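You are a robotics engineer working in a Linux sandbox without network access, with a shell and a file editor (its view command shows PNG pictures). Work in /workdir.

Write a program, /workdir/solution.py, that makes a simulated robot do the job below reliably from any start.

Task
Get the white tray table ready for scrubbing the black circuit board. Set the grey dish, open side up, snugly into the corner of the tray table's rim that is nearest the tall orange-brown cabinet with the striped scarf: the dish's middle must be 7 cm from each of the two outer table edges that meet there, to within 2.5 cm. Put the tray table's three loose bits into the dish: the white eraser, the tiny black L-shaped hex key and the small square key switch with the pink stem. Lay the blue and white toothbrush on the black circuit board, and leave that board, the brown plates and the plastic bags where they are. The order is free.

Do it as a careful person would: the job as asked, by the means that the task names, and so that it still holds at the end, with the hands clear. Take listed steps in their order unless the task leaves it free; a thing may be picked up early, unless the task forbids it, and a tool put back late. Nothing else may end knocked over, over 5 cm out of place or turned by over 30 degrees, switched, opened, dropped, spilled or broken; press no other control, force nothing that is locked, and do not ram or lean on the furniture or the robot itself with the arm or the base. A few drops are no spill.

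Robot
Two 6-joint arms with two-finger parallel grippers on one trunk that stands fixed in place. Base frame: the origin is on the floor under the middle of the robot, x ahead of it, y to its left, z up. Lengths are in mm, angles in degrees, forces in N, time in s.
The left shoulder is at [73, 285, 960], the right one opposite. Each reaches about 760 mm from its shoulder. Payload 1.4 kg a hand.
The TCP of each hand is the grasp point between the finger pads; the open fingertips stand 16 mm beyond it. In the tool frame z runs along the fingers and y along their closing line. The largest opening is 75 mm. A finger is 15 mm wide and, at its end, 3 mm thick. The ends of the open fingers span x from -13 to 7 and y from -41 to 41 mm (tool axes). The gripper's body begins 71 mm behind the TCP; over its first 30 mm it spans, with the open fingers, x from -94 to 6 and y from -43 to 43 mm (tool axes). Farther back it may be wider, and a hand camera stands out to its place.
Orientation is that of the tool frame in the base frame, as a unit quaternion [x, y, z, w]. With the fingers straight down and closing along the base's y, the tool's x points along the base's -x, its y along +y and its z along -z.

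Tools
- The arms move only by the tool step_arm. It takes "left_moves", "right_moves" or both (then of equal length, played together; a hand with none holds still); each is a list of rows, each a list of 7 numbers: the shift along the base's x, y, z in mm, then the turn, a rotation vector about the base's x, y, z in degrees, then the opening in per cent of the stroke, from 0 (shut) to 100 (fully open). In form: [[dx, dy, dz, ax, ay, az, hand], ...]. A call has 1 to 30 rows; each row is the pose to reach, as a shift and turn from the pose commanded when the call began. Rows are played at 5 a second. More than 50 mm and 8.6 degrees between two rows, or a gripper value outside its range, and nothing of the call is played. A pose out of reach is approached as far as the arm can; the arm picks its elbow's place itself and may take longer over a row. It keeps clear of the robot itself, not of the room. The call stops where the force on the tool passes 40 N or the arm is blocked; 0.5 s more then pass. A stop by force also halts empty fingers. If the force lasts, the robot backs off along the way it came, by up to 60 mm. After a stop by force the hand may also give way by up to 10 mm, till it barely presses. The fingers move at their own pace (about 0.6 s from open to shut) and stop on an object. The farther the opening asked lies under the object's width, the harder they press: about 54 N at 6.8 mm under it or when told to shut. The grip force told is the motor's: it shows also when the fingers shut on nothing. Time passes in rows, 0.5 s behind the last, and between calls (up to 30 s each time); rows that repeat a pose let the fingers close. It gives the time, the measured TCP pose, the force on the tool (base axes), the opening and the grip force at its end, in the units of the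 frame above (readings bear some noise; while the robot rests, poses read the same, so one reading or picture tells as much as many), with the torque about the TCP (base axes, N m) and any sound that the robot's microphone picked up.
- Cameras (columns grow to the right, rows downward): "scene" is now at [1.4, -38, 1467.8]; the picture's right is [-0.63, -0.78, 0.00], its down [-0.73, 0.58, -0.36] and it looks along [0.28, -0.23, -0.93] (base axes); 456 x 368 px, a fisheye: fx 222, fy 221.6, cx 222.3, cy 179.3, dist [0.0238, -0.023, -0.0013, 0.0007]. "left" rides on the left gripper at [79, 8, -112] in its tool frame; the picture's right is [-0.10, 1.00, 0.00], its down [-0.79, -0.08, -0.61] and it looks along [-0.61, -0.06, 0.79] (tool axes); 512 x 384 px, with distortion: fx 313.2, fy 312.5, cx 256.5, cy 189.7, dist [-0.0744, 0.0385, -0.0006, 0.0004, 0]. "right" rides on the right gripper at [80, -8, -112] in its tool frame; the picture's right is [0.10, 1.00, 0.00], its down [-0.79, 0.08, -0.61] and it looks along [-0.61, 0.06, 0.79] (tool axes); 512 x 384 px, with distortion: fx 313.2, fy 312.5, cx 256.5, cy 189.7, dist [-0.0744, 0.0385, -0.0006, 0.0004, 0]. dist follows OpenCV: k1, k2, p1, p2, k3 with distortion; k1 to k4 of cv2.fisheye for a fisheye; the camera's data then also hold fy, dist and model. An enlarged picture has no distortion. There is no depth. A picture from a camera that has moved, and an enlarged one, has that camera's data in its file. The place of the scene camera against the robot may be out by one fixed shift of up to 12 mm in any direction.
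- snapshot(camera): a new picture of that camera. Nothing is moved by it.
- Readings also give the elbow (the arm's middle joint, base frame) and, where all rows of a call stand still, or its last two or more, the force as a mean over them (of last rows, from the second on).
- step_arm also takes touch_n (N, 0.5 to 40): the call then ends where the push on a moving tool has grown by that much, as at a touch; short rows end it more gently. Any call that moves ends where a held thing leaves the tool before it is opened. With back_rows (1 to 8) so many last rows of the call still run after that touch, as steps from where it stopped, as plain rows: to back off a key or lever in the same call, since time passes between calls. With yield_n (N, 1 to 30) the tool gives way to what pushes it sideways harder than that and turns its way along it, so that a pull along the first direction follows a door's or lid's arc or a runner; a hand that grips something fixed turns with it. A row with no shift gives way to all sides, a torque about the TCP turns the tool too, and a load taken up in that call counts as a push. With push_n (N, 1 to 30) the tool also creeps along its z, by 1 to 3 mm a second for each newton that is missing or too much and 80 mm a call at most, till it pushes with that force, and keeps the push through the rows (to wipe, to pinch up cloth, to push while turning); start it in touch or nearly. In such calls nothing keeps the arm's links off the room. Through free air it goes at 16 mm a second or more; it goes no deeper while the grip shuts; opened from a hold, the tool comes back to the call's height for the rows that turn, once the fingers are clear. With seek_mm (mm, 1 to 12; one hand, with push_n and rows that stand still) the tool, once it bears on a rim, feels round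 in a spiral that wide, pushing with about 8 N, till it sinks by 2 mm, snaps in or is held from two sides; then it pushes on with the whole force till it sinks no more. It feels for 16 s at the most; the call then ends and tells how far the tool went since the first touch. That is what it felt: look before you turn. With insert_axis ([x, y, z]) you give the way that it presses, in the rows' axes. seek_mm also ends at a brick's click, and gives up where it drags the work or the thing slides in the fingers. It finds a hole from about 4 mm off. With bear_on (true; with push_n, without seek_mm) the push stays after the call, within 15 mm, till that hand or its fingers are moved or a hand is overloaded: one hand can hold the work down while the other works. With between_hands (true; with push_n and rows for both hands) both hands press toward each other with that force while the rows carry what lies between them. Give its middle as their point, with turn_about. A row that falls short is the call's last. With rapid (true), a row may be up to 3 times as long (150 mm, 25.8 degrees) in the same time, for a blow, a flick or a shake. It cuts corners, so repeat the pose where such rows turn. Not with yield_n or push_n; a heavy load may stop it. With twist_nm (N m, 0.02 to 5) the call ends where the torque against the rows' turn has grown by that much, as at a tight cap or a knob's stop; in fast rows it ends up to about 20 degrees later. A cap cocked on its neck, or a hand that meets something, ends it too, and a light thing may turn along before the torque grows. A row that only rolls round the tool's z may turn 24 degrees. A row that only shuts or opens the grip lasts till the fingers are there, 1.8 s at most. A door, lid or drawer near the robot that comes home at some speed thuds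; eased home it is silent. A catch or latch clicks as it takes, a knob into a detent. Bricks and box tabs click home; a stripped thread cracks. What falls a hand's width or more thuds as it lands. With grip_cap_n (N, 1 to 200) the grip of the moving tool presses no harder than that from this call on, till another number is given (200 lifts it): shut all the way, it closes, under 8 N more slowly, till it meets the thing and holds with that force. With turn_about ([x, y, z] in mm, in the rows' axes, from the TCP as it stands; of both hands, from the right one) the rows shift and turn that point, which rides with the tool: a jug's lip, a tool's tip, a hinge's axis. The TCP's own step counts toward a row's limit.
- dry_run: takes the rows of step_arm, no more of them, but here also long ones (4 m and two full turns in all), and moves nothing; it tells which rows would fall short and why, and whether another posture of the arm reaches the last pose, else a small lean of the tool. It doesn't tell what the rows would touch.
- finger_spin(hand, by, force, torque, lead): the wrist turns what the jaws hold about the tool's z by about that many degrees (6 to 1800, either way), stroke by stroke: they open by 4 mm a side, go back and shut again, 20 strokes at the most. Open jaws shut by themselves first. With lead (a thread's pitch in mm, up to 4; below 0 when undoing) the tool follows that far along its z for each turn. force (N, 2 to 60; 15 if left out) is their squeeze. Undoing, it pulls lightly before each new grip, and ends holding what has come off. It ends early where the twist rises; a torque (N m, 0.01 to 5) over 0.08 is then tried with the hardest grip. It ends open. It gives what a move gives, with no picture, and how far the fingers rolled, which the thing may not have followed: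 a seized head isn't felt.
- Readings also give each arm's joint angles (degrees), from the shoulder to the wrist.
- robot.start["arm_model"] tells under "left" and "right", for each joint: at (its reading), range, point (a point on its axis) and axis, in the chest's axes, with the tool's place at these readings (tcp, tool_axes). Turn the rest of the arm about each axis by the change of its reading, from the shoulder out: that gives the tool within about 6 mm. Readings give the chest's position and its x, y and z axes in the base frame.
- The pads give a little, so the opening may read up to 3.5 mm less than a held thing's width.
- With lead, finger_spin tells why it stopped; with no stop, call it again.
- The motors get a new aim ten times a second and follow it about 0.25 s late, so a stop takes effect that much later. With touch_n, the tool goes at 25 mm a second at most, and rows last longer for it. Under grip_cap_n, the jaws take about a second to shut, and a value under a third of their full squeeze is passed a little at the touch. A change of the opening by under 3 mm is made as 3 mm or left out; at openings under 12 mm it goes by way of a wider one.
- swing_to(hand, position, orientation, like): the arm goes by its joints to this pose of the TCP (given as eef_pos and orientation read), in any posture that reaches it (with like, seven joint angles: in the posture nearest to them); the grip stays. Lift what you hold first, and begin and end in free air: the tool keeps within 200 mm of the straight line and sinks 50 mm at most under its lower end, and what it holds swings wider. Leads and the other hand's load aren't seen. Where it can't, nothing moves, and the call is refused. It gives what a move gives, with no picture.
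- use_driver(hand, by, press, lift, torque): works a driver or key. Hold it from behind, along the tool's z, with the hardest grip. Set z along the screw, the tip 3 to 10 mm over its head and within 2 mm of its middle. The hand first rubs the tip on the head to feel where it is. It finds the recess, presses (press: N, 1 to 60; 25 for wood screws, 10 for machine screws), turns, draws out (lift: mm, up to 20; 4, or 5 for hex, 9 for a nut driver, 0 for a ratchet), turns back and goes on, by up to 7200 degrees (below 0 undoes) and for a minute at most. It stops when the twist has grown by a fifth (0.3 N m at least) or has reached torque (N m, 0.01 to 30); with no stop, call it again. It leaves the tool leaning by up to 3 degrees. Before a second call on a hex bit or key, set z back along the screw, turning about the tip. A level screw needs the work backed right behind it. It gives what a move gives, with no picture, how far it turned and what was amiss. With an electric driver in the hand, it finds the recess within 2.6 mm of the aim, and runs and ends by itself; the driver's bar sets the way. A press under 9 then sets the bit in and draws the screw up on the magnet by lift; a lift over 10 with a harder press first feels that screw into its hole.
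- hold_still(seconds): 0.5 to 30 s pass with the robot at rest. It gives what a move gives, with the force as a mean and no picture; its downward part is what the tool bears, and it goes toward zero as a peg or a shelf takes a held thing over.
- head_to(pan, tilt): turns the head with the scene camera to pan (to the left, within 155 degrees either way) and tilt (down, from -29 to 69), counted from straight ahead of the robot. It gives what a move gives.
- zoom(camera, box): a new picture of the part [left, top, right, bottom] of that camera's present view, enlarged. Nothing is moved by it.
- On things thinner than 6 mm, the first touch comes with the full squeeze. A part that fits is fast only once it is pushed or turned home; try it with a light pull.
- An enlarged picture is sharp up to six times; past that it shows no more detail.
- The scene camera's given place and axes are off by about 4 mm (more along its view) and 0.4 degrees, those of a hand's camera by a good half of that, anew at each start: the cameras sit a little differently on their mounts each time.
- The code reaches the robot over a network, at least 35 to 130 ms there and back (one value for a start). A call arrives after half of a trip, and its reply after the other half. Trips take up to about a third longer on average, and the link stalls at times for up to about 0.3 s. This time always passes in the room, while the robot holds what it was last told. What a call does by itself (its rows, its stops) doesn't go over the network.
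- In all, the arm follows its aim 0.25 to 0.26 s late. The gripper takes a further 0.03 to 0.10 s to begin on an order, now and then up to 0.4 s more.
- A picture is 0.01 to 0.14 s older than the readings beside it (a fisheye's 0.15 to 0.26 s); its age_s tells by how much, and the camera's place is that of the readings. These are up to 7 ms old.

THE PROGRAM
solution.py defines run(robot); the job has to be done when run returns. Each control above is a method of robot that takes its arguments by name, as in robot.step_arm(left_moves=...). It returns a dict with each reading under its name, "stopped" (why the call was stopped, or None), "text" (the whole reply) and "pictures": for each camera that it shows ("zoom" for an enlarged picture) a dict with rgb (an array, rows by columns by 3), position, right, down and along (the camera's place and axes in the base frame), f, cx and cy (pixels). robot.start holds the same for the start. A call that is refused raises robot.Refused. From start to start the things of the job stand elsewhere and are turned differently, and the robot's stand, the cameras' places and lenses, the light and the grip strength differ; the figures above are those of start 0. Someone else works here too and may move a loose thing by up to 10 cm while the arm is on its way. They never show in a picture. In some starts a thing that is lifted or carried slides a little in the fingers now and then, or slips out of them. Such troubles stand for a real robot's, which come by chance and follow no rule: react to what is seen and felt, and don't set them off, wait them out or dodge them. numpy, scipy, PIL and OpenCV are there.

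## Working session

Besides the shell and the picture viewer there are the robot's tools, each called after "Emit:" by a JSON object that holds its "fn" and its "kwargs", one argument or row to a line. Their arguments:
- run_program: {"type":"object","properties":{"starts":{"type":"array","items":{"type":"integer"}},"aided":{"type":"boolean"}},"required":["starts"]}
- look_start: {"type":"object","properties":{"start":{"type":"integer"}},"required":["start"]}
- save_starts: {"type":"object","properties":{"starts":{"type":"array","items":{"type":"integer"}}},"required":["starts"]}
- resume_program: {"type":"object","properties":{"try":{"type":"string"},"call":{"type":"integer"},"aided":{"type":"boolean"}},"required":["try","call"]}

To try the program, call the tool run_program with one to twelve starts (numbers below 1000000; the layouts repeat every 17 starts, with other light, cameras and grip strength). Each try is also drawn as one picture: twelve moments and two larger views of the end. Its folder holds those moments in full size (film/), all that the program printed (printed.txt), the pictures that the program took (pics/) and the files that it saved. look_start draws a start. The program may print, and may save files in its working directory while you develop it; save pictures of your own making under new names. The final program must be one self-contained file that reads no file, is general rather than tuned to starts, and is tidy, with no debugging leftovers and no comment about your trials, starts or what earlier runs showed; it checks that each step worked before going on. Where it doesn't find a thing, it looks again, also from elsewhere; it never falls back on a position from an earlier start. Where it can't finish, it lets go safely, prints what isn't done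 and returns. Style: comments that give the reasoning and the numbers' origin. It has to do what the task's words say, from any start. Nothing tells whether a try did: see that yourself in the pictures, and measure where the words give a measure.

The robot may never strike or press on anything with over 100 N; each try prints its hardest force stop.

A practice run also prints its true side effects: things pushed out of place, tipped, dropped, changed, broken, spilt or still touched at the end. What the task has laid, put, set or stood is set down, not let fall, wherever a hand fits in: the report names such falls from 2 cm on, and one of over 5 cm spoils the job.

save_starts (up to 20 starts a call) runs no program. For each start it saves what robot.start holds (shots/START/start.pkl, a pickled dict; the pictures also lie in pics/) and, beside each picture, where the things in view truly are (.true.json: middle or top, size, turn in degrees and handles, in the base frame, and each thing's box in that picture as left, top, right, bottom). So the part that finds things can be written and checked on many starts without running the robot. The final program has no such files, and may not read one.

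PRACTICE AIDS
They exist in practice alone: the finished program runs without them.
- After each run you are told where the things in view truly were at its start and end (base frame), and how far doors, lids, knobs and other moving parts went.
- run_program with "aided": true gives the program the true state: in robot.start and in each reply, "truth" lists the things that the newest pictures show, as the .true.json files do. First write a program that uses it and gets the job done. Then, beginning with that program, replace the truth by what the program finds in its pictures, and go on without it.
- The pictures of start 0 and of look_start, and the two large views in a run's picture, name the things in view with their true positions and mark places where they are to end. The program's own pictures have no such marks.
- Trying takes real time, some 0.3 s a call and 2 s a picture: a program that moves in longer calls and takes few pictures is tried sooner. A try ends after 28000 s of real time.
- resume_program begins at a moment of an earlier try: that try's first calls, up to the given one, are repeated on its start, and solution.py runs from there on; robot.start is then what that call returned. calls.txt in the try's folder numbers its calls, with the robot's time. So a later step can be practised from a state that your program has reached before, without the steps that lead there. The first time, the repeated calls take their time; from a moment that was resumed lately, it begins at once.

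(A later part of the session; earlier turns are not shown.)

View /workdir/tmp/a.png

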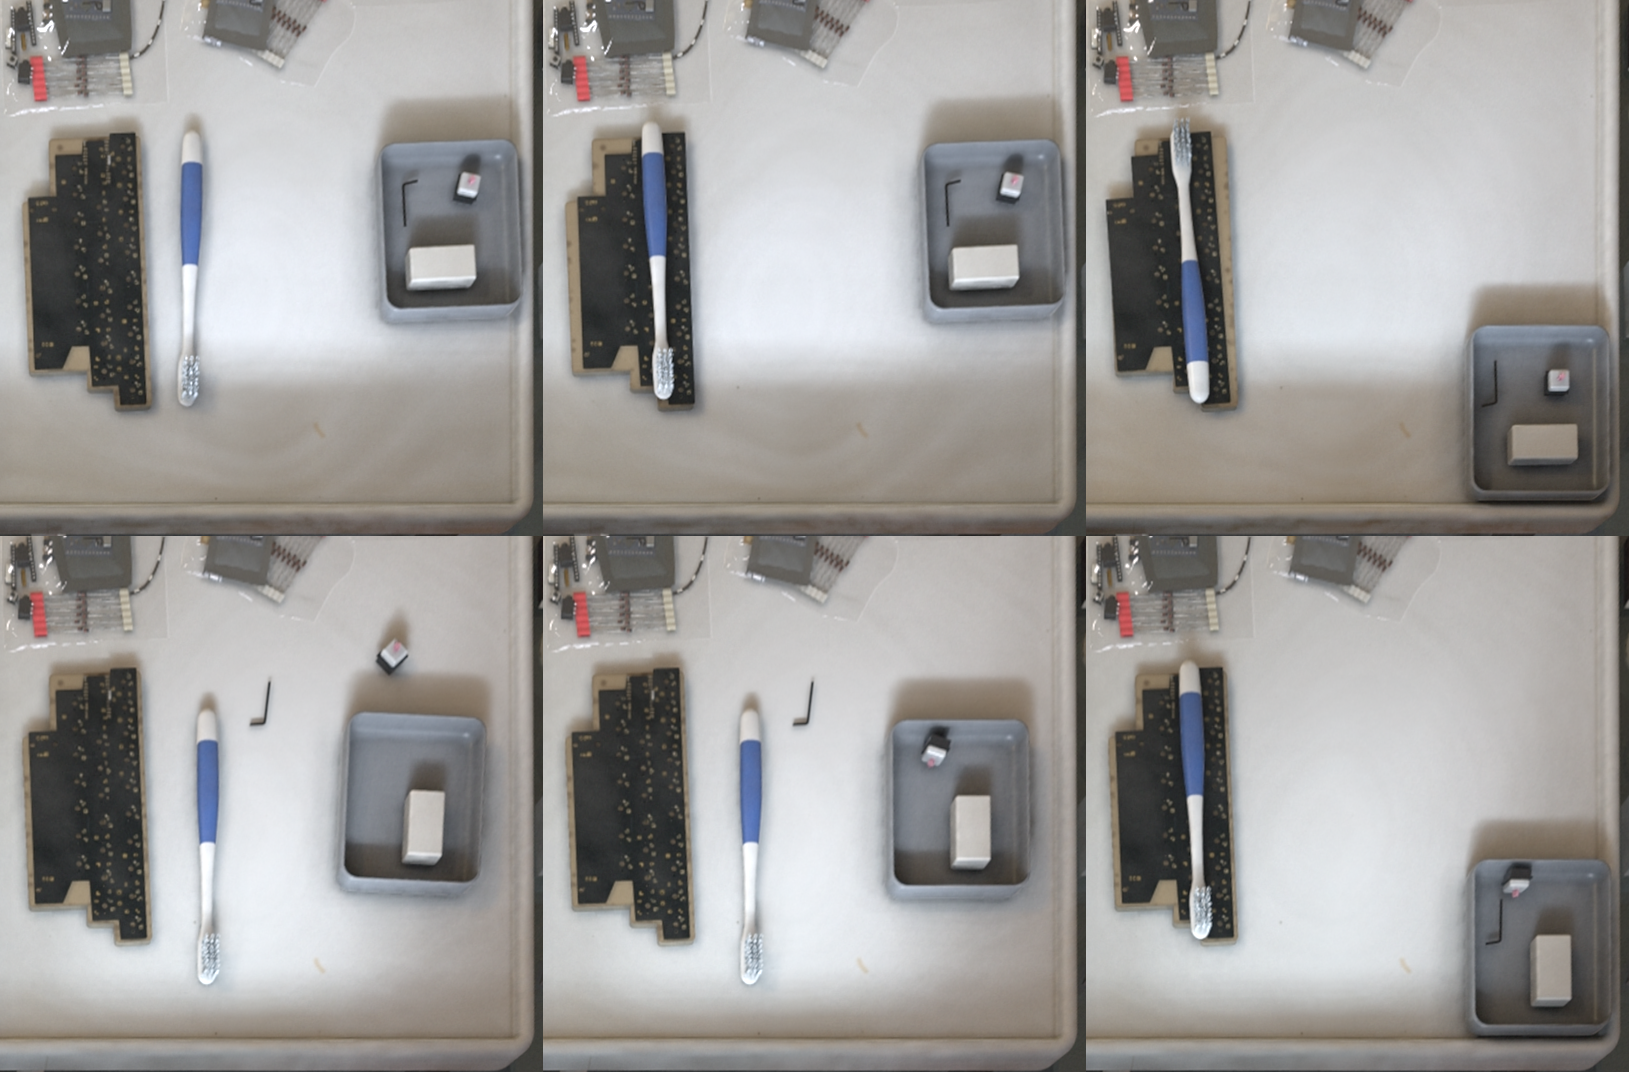

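```bash
cd /workdir && wc -l src/* && cat src/p0*.py src/p1*.py src/p2*.py
```

```text
   23 src/dev.py
    8 src/p0_head.py
  213 src/p1_geometry.py
  265 src/p2_things.py
  117 src/p3_head.py
  136 src/p4_calibration.py
  156 src/p5_arm.py
  128 src/p6_plan.py
  208 src/p7_job.py
   61 src/x1.py
 1315 total
import copy
from collections import Counter, namedtuple
from functools import cached_property

import cv2
import numpy as np
from scipy import ndimage
from scipy.spatial.transform import Rotation
# ----------------------------------------------------------------- geometry

def frame(rotation=np.eye(3), place=(0, 0, 0)):
    """A 4 x 4 pose from a rotation matrix and a position."""
    pose = np.eye(4)
    pose[:3, :3], pose[:3, 3] = rotation, place
    return pose


def turn(rotation_vector):
    """The matrix of a rotation vector given in degrees."""
    return Rotation.from_rotvec(rotation_vector, degrees=True).as_matrix()


def apply(pose, points):
    return np.asarray(points, float) @ pose[:3, :3].T + pose[:3, 3]


def nudged(pose, change):
    """The pose shifted by change[:3] and turned about its own origin by change[3:]."""
    return frame(turn(change[3:]) @ pose[:3, :3], pose[:3, 3] + change[:3])


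def difference(pose, other):
    """The change for which nudged(other, change) is pose."""
    spin = Rotation.from_matrix(pose[:3, :3] @ other[:3, :3].T).as_rotvec(degrees=True)
    return np.r_[pose[:3, 3] - other[:3, 3], spin]


def flat(spot):
    """The pose of a spot. A spot is [x, y, z, yaw]: where a thing's foot lies on the tray."""
    return frame(turn([0, 0, spot[3]]), spot[:3])


def placed(spots, points):
    """Points of a thing (m x 3) as they lie at each of n spots (n x m x 3)."""
    spots = np.atleast_2d(spots).astype(np.float32)
    x, y, z = np.asarray(points, np.float32).T
    cos, sin = np.cos(np.radians(spots[:, 3:])), np.sin(np.radians(spots[:, 3:]))
    return np.stack([spots[:, :1] + cos * x - sin * y, spots[:, 1:2] + sin * x + cos * y,
                     spots[:, 2:3] + z], -1)


def lattice(*axes):
    """Every combination of the given values, one to a row."""
    return np.stack(np.meshgrid(*axes, indexing="ij"), -1).reshape(-1, len(axes)).astype(float)


def wrapped(angle, period=360.0):
    return (angle + period / 2) % period - period / 2


def sides(length, width, height, corner, spacing):
    """Points on the straight parts of a rectangle's sides, and their outward normals."""
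    points, normals = [], []
    for normal, reach, span in (((1, 0), length, width), ((-1, 0), length, width),
                                ((0, 1), width, length), ((0, -1), width, length)):
        count = max(2, round((span - 2 * corner) / spacing) + 1)
        for along in np.linspace(corner - span / 2, span / 2 - corner, count):
            points.append([normal[0] * reach / 2 + normal[1] * along,
                           normal[1] * reach / 2 + normal[0] * along, height])
            normals.append([*normal, 0])
    return np.array(points, float), np.array(normals, float)


# ----------------------------------------------------------------- pictures

def lookup(image, pixels):
    """The image at fractional [column, row] positions, for an array of any shape."""
    count = pixels[..., 0].size
    padded = np.zeros((-(-count // 1024) * 1024, 2), np.float32)  # remap wants a short, wide map
    padded[:count] = pixels.reshape(-1, 2)
    values = cv2.remap(image, padded.reshape(-1, 1024, 2), None, cv2.INTER_LINEAR,
                       borderMode=cv2.BORDER_REPLICATE)
    return values.reshape(len(padded), -1)[:count].reshape(pixels.shape[:-1] + image.shape[2:])


def blurred(image, sigma, weight=None):
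    """Gaussian blur; with a weight, of only those pixels that it lets count."""
    if weight is None:
        return cv2.GaussianBlur(image, (0, 0), sigma)
    return blurred(image * weight, sigma) / (blurred(weight, sigma) + 1e-6)


def disc(radius):
    size = 2 * round(radius) + 1
    return cv2.getStructuringElement(cv2.MORPH_ELLIPSE, (size, size))


class Camera:
    """One picture, and the pose that it was taken from (at first, as the robot gives it)."""

    def __init__(self, picture):
        self.data = picture
        self.rgb = np.asarray(picture["rgb"], np.float32)
        axes = np.stack([picture["right"], picture["down"], picture["along"]], 1)
        self.pose = frame(Rotation.from_matrix(axes).as_matrix(), picture["position"])
        self.free = np.zeros(self.rgb.shape[:2], np.uint8)  # 0: the border or the robot's own hand
        self.free[2:-2, 2:-2] = 1

    def at(self, pose):
        moved = copy.copy(self)
        moved.pose = pose
        return moved

    @property
    def eye(self):
        return self.pose[:3, 3]

    def project(self, points):
        """Pixels of points, by OpenCV's lens models."""
        local = (np.asarray(points, float) - self.eye) @ self.pose[:3, :3]
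        depth = np.maximum(local[..., 2], 1e-3)
        x, y = local[..., 0] / depth, local[..., 1] / depth
        k = self.data.get("dist")
        if k is not None and self.data["model"] == "fisheye":
            radius = np.hypot(x, y) + 1e-9
            angle = np.arctan(radius)
            scale = angle * np.polyval([*k[::-1], 1], angle ** 2) / radius
            x, y = x * scale, y * scale
        elif k is not None:
            r2 = np.minimum(x * x + y * y, 1.5)  # beyond the picture's corners the model folds back
            scale = np.polyval([k[4], k[1], k[0], 1], r2)
            x, y = (x * scale + 2 * k[2] * x * y + k[3] * (r2 + 2 * x * x),
                    y * scale + 2 * k[3] * x * y + k[2] * (r2 + 2 * y * y))
        return np.stack([self.data["f"] * x + self.data["cx"],
                         self.data.get("fy", self.data["f"]) * y + self.data["cy"]], -1)

    def sample(self, points):
        """The colours at points, and whether the picture shows them."""
        pixels = self.project(points)
        return lookup(self.rgb, pixels), lookup(self.free, pixels) > 0


class TopView:
    """Pictures from one eye point, redrawn as a map of the tray's top (rows x, columns y)."""

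    def __init__(self, cameras, low, high, step):
        self.eye, self.low, self.step = cameras[0].eye, np.array(low, float), step
        xs, ys = np.arange(low[0], high[0], step), np.arange(low[1], high[1], step)
        self.ground = lattice(xs, ys, [0]).reshape(len(xs), len(ys), 3)
        total, weight = 0.0, 0.0
        for camera in cameras:  # overlaps are faded into each other, so that no seam shows
            pixels = camera.project(self.ground)
            share = lookup(cv2.distanceTransform(camera.free, cv2.DIST_L2, 3), pixels)
            total, weight = total + lookup(camera.rgb, pixels) * share[..., None], weight + share
        self.seen = (weight > 0.5).astype(np.float32)
        # Logarithms turn ratios, which the light's strength leaves alone, into differences.
        # The 8 keeps the grain of black pixels small. The tray fills most of the view and is
        # white, so the median takes the colour cast out.
        colour = np.log(total / np.maximum(weight, 1e-6)[..., None] + 8).astype(np.float32)
        shown = colour[self.seen > 0] if self.seen.any() else colour.reshape(-1, 3)
        bright = shown[shown.sum(1) >= np.median(shown.sum(1))]
        self.colour = (colour - np.median(bright, 0)) * self.seen[..., None]
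        self.light = self.colour.mean(2)
        self._layers = {}

    def pixels(self, points):
        """Where points show in the map: what stands above the top is seen shifted away."""
        stretch = self.eye[2] / (self.eye[2] - points[..., 2:])
        ground = self.eye[:2] + (points[..., :2] - self.eye[:2]) * stretch
        return (ground - self.low)[..., ::-1] / self.step

    def layer(self, name, blur):
        """A picture of one property, blurred by so many millimetres."""
        if (name, blur) not in self._layers:
            if name == "colour":
                image = np.dstack([self.smooth(self.colour[..., i], blur) for i in range(3)])
            else:
                image = self.smooth(getattr(self, name), blur)
            self._layers[name, blur] = image
        return self._layers[name, blur]

    def read(self, name, blur, points):
        return lookup(self.layer(name, blur), self.pixels(points))

    def shows(self, points):
        return lookup(self.inside, self.pixels(points))

    def smooth(self, image, millimetres):
        return blurred(image, millimetres / self.step, self.seen)

    @cached_property
    def inside(self):
        """What is seen, less a margin in which blurred values can't be trusted."""
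        return cv2.erode(self.seen, disc(1.5 / self.step), borderValue=0)

    @cached_property
    def white(self):
        """The weakest of the three colours: low on wood as well as on anything dark."""
        return self.colour.min(2)

    @cached_property
    def blue(self):
        """0 to 1. Blue over red is about 0.8 on the brush's grip, 0.2 on the dish."""
        return np.clip((self.smooth(self.colour[..., 2] - self.colour[..., 0], 0.5) - 0.25) / 0.35, 0, 1)

    @cached_property
    def pink(self):
        """Red over green beyond what a warm light gives (that takes from blue, too)."""
        red, green, blue = np.moveaxis(self.colour, 2, 0)
        return red - green - 0.6 * np.maximum(green - blue, 0)

    @cached_property
    def dark(self):
        """How much darker a patch up to 12 mm across is than what lies around it."""
        light = self.smooth(self.light, 0.4)
        return cv2.morphologyEx(light, cv2.MORPH_BLACKHAT, disc(6 / self.step))

    @cached_property
    def busy(self):
        """Fine detail: high at edges and on texture, low on the bare top and in soft shadows."""
        return np.abs(self.smooth(self.light, 0.8) - self.smooth(self.light, 2.0))

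# ----------------------------------------------------------------- the things
# Sizes are the things' own. Scores compare edges and hues with their surroundings, so that they
# hold under any light; "enough" lies between a thing's score and that of its best look-alike.

DISH, BRUSH = "grey dish", "toothbrush"
ERASER, SWITCH, HEX_KEY = BITS = ("eraser", "key switch", "hex key")
BOARD_TOP = 8  # the circuit board on its two plates

# Where the fingertips go in a thing's frame, the turn of their closing line from its y, the width
# between them, and how many millimetres of room it is worth to have a better grip instead.
Grip = namedtuple("Grip", "place angle width cost")


def tally(view, points, votes, share=1.0):
    """The mean vote of the probes that are in sight; fewer than 60 % of them count for less."""
    weight = view.shows(points) * share
    whole = np.broadcast_to(share, weight.shape).sum(1)
    return (votes * weight).sum(1) / np.maximum(weight.sum(1), 0.6 * whole + 1e-6)


def walls(view, spots, length, width, corner, spacing):
    """Probes at the foot of a box's sides, their normals, and which sides face the camera."""
    points, normals = sides(length, width, 0, corner, spacing)
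    points, normals = placed(spots, points), placed(spots * [0, 0, 0, 1], normals)
    return points, normals, ((view.eye - points) * normals).sum(-1) > 0


def step_across(view, name, blur, points, normals):
    """A layer's value just inside an edge less its value just outside."""
    reach = normals * 1.6 * blur
    return view.read(name, blur, points - reach) - view.read(name, blur, points + reach)


class Thing:
    """A thing in one way of lying. Its score, up to about 1, says how well it explains a view at
    a spot. It repeats after a turn by period; stride and twist are the steps of the search."""

    spot, match = None, 0.0

    def at(self, spot, match=0.0):
        thing = copy.copy(self)
        thing.spot, thing.match = np.asarray(spot, float), match
        return thing

    @property
    def pose(self):
        return flat(self.spot)

    def beyond(self, places):
        """How far places lie outside its footprint; below 0 inside."""
        local = (places[..., :2] - self.spot[:2]) @ self.pose[:2, :2]
        return (np.abs(local) - [self.length / 2, self.width / 2]).max(-1)

    def find(self, view, support, near=None, radius=15):
        """The thing where it fits a view best, or None. Support gives the height at which it
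        would rest at each place, and NaN where it can't be."""
        stride = round(self.stride / view.step)
        places = view.ground[::stride, ::stride, :2]
        # What is seen of a thing lies beyond its foot, by its height's parallax.
        places = places + (view.eye[:2] - places) * self.height / 2 / view.eye[2]
        if near is None:
            places = places[(self.candidates(view) & (view.seen > 0))[::stride, ::stride]]
        else:
            places = places[np.linalg.norm(places - near[:2], axis=-1) < radius]
        places = np.c_[places, support(places)] if len(places) else np.zeros((0, 3))
        places = places[np.isfinite(places[:, 2])]
        if not len(places):
            return None
        yaws = np.arange(0, self.period, self.twist)
        scores = np.array([self.score(view, np.c_[places, np.full(len(places), yaw)], self.stride / 2)
                           for yaw in yaws])
        peaks, found = scores.max(0), []
        while len(found) < 6 and peaks.max() > -1:  # blurred scores mislead, so several get a closer look
            i = peaks.argmax()
            found.append(self.refine(view, np.r_[places[i], yaws[scores[:, i].argmax()]]))
            peaks[np.linalg.norm(places - places[i], axis=1) < 2.5 * self.stride] = -1
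        return max((thing for thing in found if thing.match > self.enough),
                   key=lambda thing: thing.match, default=None)

    def refine(self, view, spot):
        """Climb to the best spot nearby, in ever smaller steps on ever sharper pictures."""
        pattern = lattice(*[(-2, -1, 0, 1, 2)] * 2, [0], (-2, -1, 0, 1, 2))
        pattern *= [self.stride, self.stride, 0, self.twist]
        for scale in (0.5, 0.25, 0.12, 0.06):
            spots = spot + pattern * scale
            scores = self.score(view, spots, max(0.5, self.stride * scale * 0.8))
            spot = spots[scores.argmax()]
        return self.at(spot, float(scores.max()))


class Tray(Thing):
    length, width, height = 520, 400, 0
    period, stride, twist, enough = 180, 20, 6, 0.4
    half = np.array([length, width]) / 2
    top = 740  # above the floor; the fit to its edges takes up a few centimetres either way
    rim_width, rim_height = 15, 7

    def candidates(self, view):
        return view.layer("white", 60) > -0.6

    def score(self, view, spots, blur):
        points, normals, _ = walls(view, spots, self.length, self.width, 30, 30)
        return tally(view, points, np.tanh(step_across(view, "white", max(blur, 4), points, normals) / 0.4))

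    def edges(self, eye):
        """Points on its outline as seen from an eye, and the normals of the planes of sight."""
        points, normals = sides(self.length, self.width, 0, 30, 6)
        facing = ((eye - points) * normals).sum(1, keepdims=True) > 0
        # Seen from outside, the white ends at the underside; else on the rim's rounded flank.
        points += np.where(facing, [0, 0, -11], [0, 0, 0.5] - 1.7 * normals)
        across = np.cross(np.cross([0, 0, 1], normals), eye - points)
        return points, across / np.linalg.norm(across, axis=1, keepdims=True)


class Dish(Thing):
    name = DISH
    length, width, height = 115, 95, 18
    period, stride, twist, enough = 180, 5, 7.5, 0.55
    wall, floor = 2.5, 4  # the thickness of its side and of its bottom
    # It is wider than the hand opens, so it is pinched by a side, one fingertip on its bottom.
    grips = ([Grip((x, y, 4), 0, 2.5, abs(x) / 15) for x in (-24, -12, 0, 12, 24) for y in (-46.2, 46.2)]
             + [Grip((x, y, 4), 90, 2.5, abs(y) / 15) for x in (-56.2, 56.2) for y in (-14, 0, 14)])

    def candidates(self, view):
        return (view.layer("light", 12) < -0.15) & (view.layer("light", 12) > -1.2)

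    def score(self, view, spots, blur):
        points, normals, facing = walls(view, spots, self.length, self.width, 12, 10)
        top = points + [0, 0, self.height - 1.5]  # the lip is rounded off
        # Its outline is the foot of the near sides and the lip of the far ones. The far sides
        # differ from their shadow mostly in hue, which therefore counts three times.
        outline = np.where(facing[..., None], points, top)
        step = step_across(view, "colour", blur, outline, normals)
        contrast = np.hypot(step.mean(-1), 3 * np.maximum(step[..., 2] - step[..., 0], 0))
        # Behind the near lip the eye falls on the shaded bottom.
        lip = top - normals * self.wall
        shade = -step_across(view, "light", blur, lip, normals)
        edge = tally(view, np.hstack([outline, lip]), np.tanh(np.hstack([contrast / 0.15, shade / 0.25])),
                     np.hstack([np.ones(facing.shape), facing]))
        inner = top - normals * 14
        level = view.read("light", blur, inner)
        darker = np.tanh((view.read("light", blur, outline + normals * 14) - level) / 0.25)
        grey = tally(view, inner, np.minimum(darker, 1 - view.read("busy", 3, inner) / 0.04).clip(-1, 1))
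        return 0.75 * edge + 0.25 * grey


class Eraser(Thing):
    name = ERASER
    period, stride, twist, enough = 180, 3, 12, 0.55

    def __init__(self, width, height):
        self.length, self.width, self.height = 45, width, height
        self.grips = [Grip((x, 0, 0), 0, width, abs(x) / 8) for x in (-12, -6, 0, 6, 12)]
        self.grips.append(Grip((0, 0, 0), 90, self.length, 1.5))

    def candidates(self, view):
        lighter = view.layer("light", 3) > view.layer("light", 16) - 0.02
        return lighter & (view.layer("busy", 2) < 0.015) & (view.layer("busy", 10) > 0.005)

    def score(self, view, spots, blur):
        # White on white: its top is lighter than the soft shadow that lies all round it. Where
        # a side is in sight, that may be lighter or darker than the top.
        points, normals, facing = walls(view, spots, self.length, self.width, 3, 4.5)
        top = points + [0, 0, self.height - 2]  # its edges are rounded off
        lip = step_across(view, "light", blur, top, normals)
        foot = step_across(view, "light", blur, points, normals)
        votes = np.tanh(np.where(facing, np.abs(lip) + foot.clip(0), lip) / 0.08)
        # Two sides are also found in any nook between dark things, so the worst side counts.
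        ways = sides(self.length, self.width, 0, 3, 4.5)[1]
        worst = np.min([1 - tally(view, top, 1 - votes, (ways == way).all(1))
                        for way in np.unique(ways, axis=0)], axis=0)
        face = placed(spots, lattice(np.linspace(-0.4, 0.4, 5) * self.length,
                                     np.linspace(-0.3, 0.3, 3) * self.width, [self.height]))
        flaws = np.maximum(view.read("busy", 1, face) / 0.03, -view.read("light", blur, face) - 0.5)
        return 0.55 * tally(view, top, votes) + 0.45 * worst - 0.4 * tally(view, face, flaws.clip(0, 2))


class Switch(Thing):
    name = SWITCH
    length, width, height = 16, 16, 15
    period, stride, twist, enough = 90, 2, 15, 0.7
    grips = [Grip((0, 0, 0), angle, 15, 0) for angle in (0, 90)]

    def candidates(self, view):
        return cv2.dilate(view.layer("pink", 1), disc(7 / view.step)) > 0.05

    def score(self, view, spots, blur):
        # A black base 14 mm square and 6 high, a white cap up to 11 mm, a pink stem on it.
        points, normals, facing = walls(view, spots, 14, 14, 2.5, 3)
        foot = np.tanh(-step_across(view, "light", blur, points, normals) / 0.4)
        seam = points - normals * 0.5 + [0, 0, 6]
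        cap = np.tanh(step_across(view, "light", blur, seam, normals) / 0.4)
        stem = view.read("pink", max(blur, 0.8), placed(spots, [[0, 0, 13.5]]))[:, 0]
        around = view.read("pink", 0.8, placed(spots, lattice((-5, 5), (-5, 5), [11]))).max(1)
        shape = (tally(view, points, foot, facing) + tally(view, seam, cap, facing)) / 2
        return 0.6 * shape + 0.4 * np.tanh((stem - np.maximum(around, 0)) / 0.12)


class HexKey(Thing):
    name = HEX_KEY
    length, width, height = 32, 13, 2
    period, stride, twist, enough = 360, 2, 10, 0.65

    def __init__(self, side):
        """Side is 1 or -1: the way, along y, that the short leg points from the long one."""
        mirror = np.array([1, side, 1])
        self.line = np.r_[lattice(np.linspace(-12.5, 15, 10), [-5.5], [1]),
                          lattice([-15], (-3, -0.3, 2.4, 5), [1])] * mirror
        self.across = np.array([[0, 1, 0]] * 10 + [[1, 0, 0]] * 4)
        self.clear = np.array([[20, -5.5, 1], [-20, -5.5, 1], [-15, -10.5, 1], [-15, 10.5, 1], [-21, 2, 1],
                               [-6, -12, 1], [8, -12, 1], [-5, 2, 1], [8, 1, 1]]) * mirror
        # By the long leg, clear of the short one; or else from end to end.
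        self.grips = [Grip((x, -5.5 * side, 0), 0, 2.3, abs(x - 3) / 4) for x in (3, 9)]
        self.grips.append(Grip((0, -4.5 * side, 0), 90, self.length, 4))

    def candidates(self, view):
        thin = view.layer("light", 2.5) - view.layer("light", 0.6)
        lines = cv2.dilate(thin, disc(7 / view.step)) > 0.15
        return lines & (view.layer("dark", 4) < 0.25) & (view.layer("light", 6) > -1.2)

    def score(self, view, spots, blur):
        # A thin line that is darker than both its banks, and ends where the key ends.
        line, bank = placed(spots, self.line), self.across * (1.8 + 1.5 * blur)
        banks = np.minimum(view.read("light", blur, placed(spots, self.line + bank)),
                           view.read("light", blur, placed(spots, self.line - bank)))
        ridge = np.tanh((banks - view.read("light", blur, line)) * (0.5 + blur) / 0.35)
        stray = np.tanh(view.read("dark", blur, placed(spots, self.clear)) / 0.5).mean(1)
        return tally(view, line, ridge) - 0.8 * stray


class Brush(Thing):
    name = BRUSH
    length, width, height = 190, 15, 17
    period, stride, twist, enough = 360, 4, 6, 0.5
    # Along x, toward the head: the blue sleeve runs from -72 to 0 mm, with these half widths.
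    sleeve = np.array([[-66, 7.0], [-56, 7.4], [-46, 7.5], [-36, 7.4], [-26, 7.0], [-16, 6.4], [-6, 5.7]])
    # Best on the sleeve near the middle, where it hangs level.
    grips = [Grip((x, 0, 0), 0, width, abs(x + 15) / 15)
             for x, width in ((-55, 15), (-35, 15), (-15, 13), (5, 11), (30, 8))]

    def candidates(self, view):
        sleeve = cv2.erode(view.blue, disc(2 / view.step)) > 0.6
        return cv2.distanceTransform((~sleeve).astype(np.uint8), cv2.DIST_L2, 3) * view.step < 14

    def score(self, view, spots, blur):
        x, half = np.r_[self.sleeve, self.sleeve * [1, -1]].T
        points = np.r_[np.c_[x, half, 0 * x + 5], lattice((-72, 0), (-2, 0, 2), [7.5])]
        normals = np.r_[np.c_[0 * x, np.sign(half), 0 * x], lattice((-1, 1), (0, 0, 0), [0])]
        points, normals = placed(spots, points), placed(spots * [0, 0, 0, 1], normals)
        sleeve = tally(view, points, step_across(view, "blue", max(blur, 0.8), points, normals))
        # The head's end is the one where the white neck goes on, to the bristles.
        neck = lattice((28, 38, 48, 58), [0], [6])
        banks = np.maximum(*(view.read("light", blur, placed(spots, neck + [0, y, 0])) for y in (-7, 7)))
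        ridge = np.tanh((view.read("light", blur, placed(spots, neck)) - banks) / 0.08)
        bristles = placed(spots, lattice((70, 78, 86), [0], [14]))
        head = (ridge * view.shows(placed(spots, neck))).mean(1) + \
            (np.tanh(view.read("busy", 2, bristles) / 0.03) * view.shows(bristles)).mean(1)
        return 0.9 * sleeve + 0.1 * head


TRAY = Tray()
# The dish comes first, since it carries what lies in it.
FORMS = {DISH: [Dish()], BRUSH: [Brush()], ERASER: [Eraser(24, 12)], SWITCH: [Switch()],
         HEX_KEY: [HexKey(1), HexKey(-1)]}
```

```bash
cd /workdir && cat src/p3*.py src/p4*.py
```

```text
# ----------------------------------------------------------------- the head's camera

def find_tray(picture):
    """The tray's pose in the base frame (origin in the middle of its top), or None."""
    level = frame(place=(0, 0, TRAY.top))
    camera = Camera(picture)
    view = TopView([camera.at(np.linalg.inv(level) @ camera.pose)], (0, -900), (1300, 700), 5)
    tray = TRAY.find(view, lambda places: np.zeros(len(places)))
    return tray and level @ flat([*tray.spot[:3], wrapped(tray.spot[3], 180)])


def find_cabinet(picture, tray, white):
    """Roughly where the orange-brown cabinet stands, in the tray's frame, or None."""
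    camera = Camera(picture)
    # A tall cabinet cuts a level 200 mm above the tray; each place on that level is looked up.
    places = lattice(np.arange(-1200, 1200, 10), np.arange(-1200, 1200, 10), [200])
    colours, shown = camera.sample(apply(tray, places))
    red, green, blue = np.log((colours + 3) / white).T
    # Its red is over twice its green; the desk's light wood comes to a third more at most.
    orange = shown & (red - green > 0.6) & (green - blue > 0.2) & (red > -1.5)
    return np.median(places[orange, :2], 0) if orange.sum() > 60 else None


def fit_to_edges(cameras):
    """Correct the pose that the cameras share by the tray's outline. None if it doesn't fit."""
    given = pose = cameras[0].pose
    # The tilt is given to about 0.3 degrees; the rest also carries the rough search's error.
    trust = np.diag(np.array([50, 50, 50, 0.3, 0.3, 5]) ** -2.0)
    for reach in (22, 8, 4, 3):
        points, normals = TRAY.edges(pose[:3, 3])
        offsets = np.arange(-reach, reach + 0.01, 0.25)
        slopes, misses = [], []
        for camera in cameras:
            colours, shown = camera.at(pose).sample(points[:, None] + normals[:, None] * offsets[:, None])
            inner, outer = colours[:, :-6, 2], colours[:, 6:, 2]
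            fall = (inner - outer) / np.sqrt(inner + outer + 20)
            misses.append(-offsets[3:-3][fall.argmax(1)][shown.all(1)])
            slopes.append(np.c_[normals, np.radians(np.cross(points - pose[:3, 3], normals))][shown.all(1)])
        slopes, misses, change = np.vstack(slopes), np.hstack(misses), np.zeros(6)
        for narrowing in 2.0 ** np.arange(8):  # points that disagree count less and less
            weight = 0.1 / (1 + ((misses - slopes @ change) / max(0.6, reach / narrowing)) ** 2)
            change = np.linalg.solve(slopes.T @ (slopes * weight[:, None]) + trust,
                                     slopes.T @ (weight * misses) - trust @ difference(pose, given))
        pose = nudged(pose, change)
    if (np.abs(misses - slopes @ change) < 1).sum() < 0.6 * len(points):
        return None
    return [camera.at(pose) for camera in cameras]


class Survey:
    """What the head sees on the tray while both arms are out of the way."""

    def __init__(self, cameras, expected):
        self.view = TopView(cameras, -TRAY.half, TRAY.half, 0.6)
        self.places = self.view.ground[..., :2]
        self.rim = (np.abs(self.places) > TRAY.half - TRAY.rim_width).any(-1)
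        self.board = self._board()
        self.bags = np.zeros_like(self.rim)
        self.things = {}
        for name in FORMS:
            if name not in expected or not self.search(name, self.view, expected[name]):
                self.search(name, self.view)
            if name == BRUSH:
                self.bags = self._bags()

    def search(self, name, view, near=None):
        """Look for a thing in a view, and tell whether it is there."""
        found = [form.find(view, lambda places: self.support(name, places), near) for form in FORMS[name]]
        if any(found):
            self.things[name] = max(filter(None, found), key=lambda thing: thing.match)
        return any(found)

    def _board(self):
        """The largest black patch, with its pads and a brush that lies on it filled in."""
        step = self.view.step
        black = ((self.view.layer("light", 1) < -1.3) & ~self.rim).astype(np.uint8)
        black = cv2.morphologyEx(black, cv2.MORPH_OPEN, disc(2.5 / step))
        black = cv2.morphologyEx(black, cv2.MORPH_CLOSE, disc(11 / step))
        count, labels, stats, _ = cv2.connectedComponentsWithStats(black)
        areas = stats[1:, cv2.CC_STAT_AREA] * step ** 2
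        if count < 2 or areas.max() < 6000:  # half of the board's area, in square millimetres
            return np.zeros_like(self.rim)
        return labels == 1 + areas.argmax()

    def _bags(self):
        """The bags' contents: patches of red or deep grey that are far larger than any bit."""
        step = self.view.step
        marks = (self.view.layer("light", 1) < -0.7) | (self.view.layer("pink", 1) > 0.3)
        marks &= ~self.covered(14) & ~self.grown(self.board, 10) & ~self.grown(self.rim, 8)
        marks = cv2.morphologyEx(marks.astype(np.uint8), cv2.MORPH_CLOSE, disc(6 / step))
        _, labels, stats, _ = cv2.connectedComponentsWithStats(marks)
        large = stats[:, cv2.CC_STAT_AREA] * step ** 2 > 1200
        return self.grown(large[labels] & (labels > 0), 4)

    def grown(self, mask, millimetres):
        return cv2.distanceTransform((~mask).astype(np.uint8), cv2.DIST_L2, 5) * self.view.step <= millimetres

    def covered(self, margin):
        """Where the loose things are, with a margin."""
        mask = np.zeros_like(self.rim)
        for thing in self.things.values():
            mask |= thing.beyond(self.places) < margin
        return mask

    def read(self, image, places, height):
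        """A map's values at places, where what it shows has that height."""
        points = np.concatenate([places[..., :2], np.full_like(places[..., :1], height)], -1)
        return lookup(image.astype(np.float32), self.view.pixels(points))

    def support(self, name, places):
        """The height at which the named thing would rest at each place; NaN where it can't be."""
        heights = np.where(self.read(self.board, places, BOARD_TOP) > 0.5, BOARD_TOP, 0.0)
        heights[(np.abs(places) > TRAY.half - TRAY.rim_width).any(1)] = np.nan
        if name != DISH and DISH in self.things:
            heights[self.things[DISH].beyond(places) < 0] = Dish.floor
        return heights

# ----------------------------------------------------------------- where the hand truly is

def hand_camera(picture, mount, opening):
    """A picture of the right hand's camera, less its own fingers and the gripper's body."""
    camera = Camera(picture)
    camera.free[288:] = 0
    # A finger's corners in the tool's frame, with 2 mm to spare; y counts from its pad.
    finger = np.r_[lattice((-9, 7), (-2, 5), [18]), lattice((-30, 7), (-2, 12), [-12]),
                   lattice((-55, 7), (-2, 30), [-58])] + [0, opening / 2, 0]
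    for side in (1, -1):
        pixels = camera.at(mount).project(finger * [1, side, 1])
        cv2.fillConvexPoly(camera.free, cv2.convexHull(pixels.round().astype(np.int32)), 0)
    return camera


def mount_error(cameras, mount):
    """How far the camera sits from its given place on the hand, told by the open fingertips."""
    # The fingers are the only thing that is dark in all the pictures.
    greys = [camera.rgb.mean(2) for camera in cameras]
    grey = blurred(np.max([grey / np.percentile(grey, 80) for grey in greys], 0), 0.7)
    camera, slopes, misses = cameras[0].at(mount), [], []
    for tip in ([4.7, 39.4, 15], [4.7, -39.4, 15]):  # their corners on the camera's side
        pixel = camera.project(tip)
        left, top = np.round(pixel).astype(int) - 25
        patch = grey[top:top + 60, left:left + 50]
        dark = patch < np.percentile(patch, [5, 70]).mean()
        _, labels, stats, _ = cv2.connectedComponentsWithStats(dark.astype(np.uint8))
        rows, columns = np.nonzero(labels == 1 + stats[1:, cv2.CC_STAT_AREA].argmax())
        end = rows < rows.min() + 4
        misses.extend([left + columns[end].mean(), top + rows[end].mean()] - pixel)
        slopes.extend((camera.project(tip - np.eye(3)) - pixel).T)
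    slopes, misses = np.array(slopes), np.array(misses)
    # Pixels are good to 0.5, the given place to 2.5 mm. A fit that leaves over 3 pixels is false.
    shift = np.linalg.solve(slopes.T @ slopes + np.eye(3) * (0.5 / 2.5) ** 2, slopes.T @ misses)
    return shift if np.abs(misses - slopes @ shift).max() < 3 and np.linalg.norm(shift) < 10 else np.zeros(3)


class Landmarks:
    """The fixed pattern on the tray as the head saw it, to tell where the hand's camera is."""

    def __init__(self, survey):
        view, every = survey.view, (slice(None, None, 2),) * 2
        heights = BOARD_TOP * survey.grown(survey.board, 8) + 4.0 * survey.bags
        heights = blurred(heights.astype(np.float32), 3)[every][..., None]
        self.points = view.ground[every] + (view.eye - view.ground[every]) * heights / view.eye[2]
        self.step = 2 * view.step
        self.light = view.layer("light", 0.5)[every]
        # Loose things may be moved, and the rim and the bags look different from every side.
        self.fixed = ~(survey.covered(14) | survey.grown(survey.rim, 6))[every]
        self.weight = np.where(survey.grown(survey.bags, 10), 0.15, 1.0)[every]

    def _compare(self, camera, fine, coarse, stride=1):
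        """Both pictures' detail between two sizes, and where it may be compared."""
        points = self.points[::stride, ::stride]
        colours, shown = camera.sample(points)
        steep = np.linalg.norm(points - camera.eye, axis=-1) < 3 * camera.eye[2]
        both = (shown & steep & self.fixed[::stride, ::stride]).astype(np.float32)
        size = self.step * stride
        seen, known = (blurred(image, fine / size, both) - blurred(image, coarse / size, both)
                       for image in (np.log(colours + 8).mean(2), self.light[::stride, ::stride]))
        return seen, known, cv2.erode(both, np.ones((3, 3))) > 0

    @staticmethod
    def _likeness(seen, known, both):
        seen, known = seen[both], known[both]
        return seen @ known / np.sqrt((seen @ seen) * (known @ known) + 1e-6) if both.sum() > 200 else 0.0

    def locate(self, camera, doubt):
        """The change of the camera's pose that fits best and its covariance, given that of the
        present pose (doubt); None where the pictures don't agree."""
        spread = np.sqrt(np.diag(doubt)[3:] + np.diag(doubt)[:3].mean() / 16)  # 4 mm look like a degree
        steps = np.minimum(spread.round(), 4)
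        turns = lattice([0], [0], [0], *(2 * np.arange(-n, n + 1) for n in steps))
        change = max(turns, key=lambda trial: self._likeness(
            *self._compare(camera.at(nudged(camera.pose, trial)), 3, 12, 4)))
        trust = np.linalg.inv(doubt)
        for fine, coarse, stride in [(4, 12, 2)] * 5 + [(2, 6, 1)] * 4 + [(1.2, 3.5, 1)] * 5:
            moved = camera.at(nudged(camera.pose, change))
            seen, known, both = self._compare(moved, fine, coarse, stride)
            if both.sum() < 200:
                return None
            seen *= np.linalg.norm(known[both]) / (np.linalg.norm(seen[both]) + 1e-6)
            # Gauss-Newton: how the brightness at each point changes with the camera's pose.
            slope = np.stack(np.gradient((seen + known) / 2, self.step * stride), -1)[both]
            rays = self.points[::stride, ::stride][both] - moved.eye
            slope = np.c_[slope, -(slope * rays[:, :2]).sum(1) / rays[:, 2]]
            slope = np.c_[slope, np.radians(np.cross(rays, slope))]
            miss = (seen - known)[both]
            weight = 20 * stride ** 2 * self.weight[::stride, ::stride][both] / (1 + (miss / 0.08) ** 2)
            weight *= (150 / np.linalg.norm(rays, axis=1)) ** 2  # far points are blurred
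            knowledge = slope.T @ (slope * weight[:, None])
            change = change + np.linalg.solve(knowledge + trust, slope.T @ (weight * miss) - trust @ change)
        likeness = self._likeness(seen, known, both)
        note("likeness", likeness, change)
        return (change, np.linalg.inv(knowledge + trust)) if likeness > 0.5 else None


class Calibration:
    """How the right hand's true pose differs from its reading: a Kalman filter on an offset of
    each joint, a shift and a turn of the whole arm, and a shift within the hand."""

    def __init__(self, model, chest):
        self.model, self.chest = model, chest
        self.errors = np.zeros(15)
        self.doubt = np.diag(np.r_[[1.5, 2, 2, 4, 2, 2], [15] * 3, [0.7] * 3, [3] * 3] ** 2.0)

    def effects(self, angles, pose):
        """What each of the errors does to a pose that rides on the hand (6 x 15). The first six
        columns are the arm's Jacobian."""
        link, place, columns = self.chest, pose[:3, 3], []
        for axis, point, rest, angle in zip(self.model["axis"], self.model["point"], self.model["at"], angles):
            if np.any(axis):  # one of the seven listed joints is a dummy
                line = link[:3, :3] @ axis
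                columns.append(np.r_[np.radians(np.cross(line, place - apply(link, point))), line])
                spin = turn(np.multiply(axis, angle - rest))
                link = link @ frame(spin, point - spin @ point)
        columns += [np.r_[axis, 0, 0, 0] for axis in np.eye(3)]
        columns += [np.r_[np.radians(np.cross(axis, place)), axis] for axis in np.eye(3)]
        columns += [np.r_[axis, 0, 0, 0] for axis in link[:3, :3].T]
        return np.array(columns).T

    def corrected(self, angles, pose):
        return nudged(pose, self.effects(angles, pose) @ self.errors)

    def learn(self, angles, tool, mount, camera, landmarks):
        """Take in one picture, made with the tool at that reading. Tells whether it fitted."""
        effects = self.effects(angles, tool @ mount)
        # Play in the joints leaves about 1 mm and 0.3 degrees that no offset explains.
        doubt = effects @ self.doubt @ effects.T + np.diag([1, 1, 1, 0.3, 0.3, 0.3]) ** 2
        fit = landmarks.locate(camera.at(self.corrected(angles, tool) @ mount), doubt)
        if fit is not None:
            gain = self.doubt @ effects.T @ np.linalg.inv(doubt)
            self.errors = self.errors + gain @ fit[0]
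            self.doubt = self.doubt - gain @ (doubt - fit[1]) @ gain.T
        return fit is not None
```

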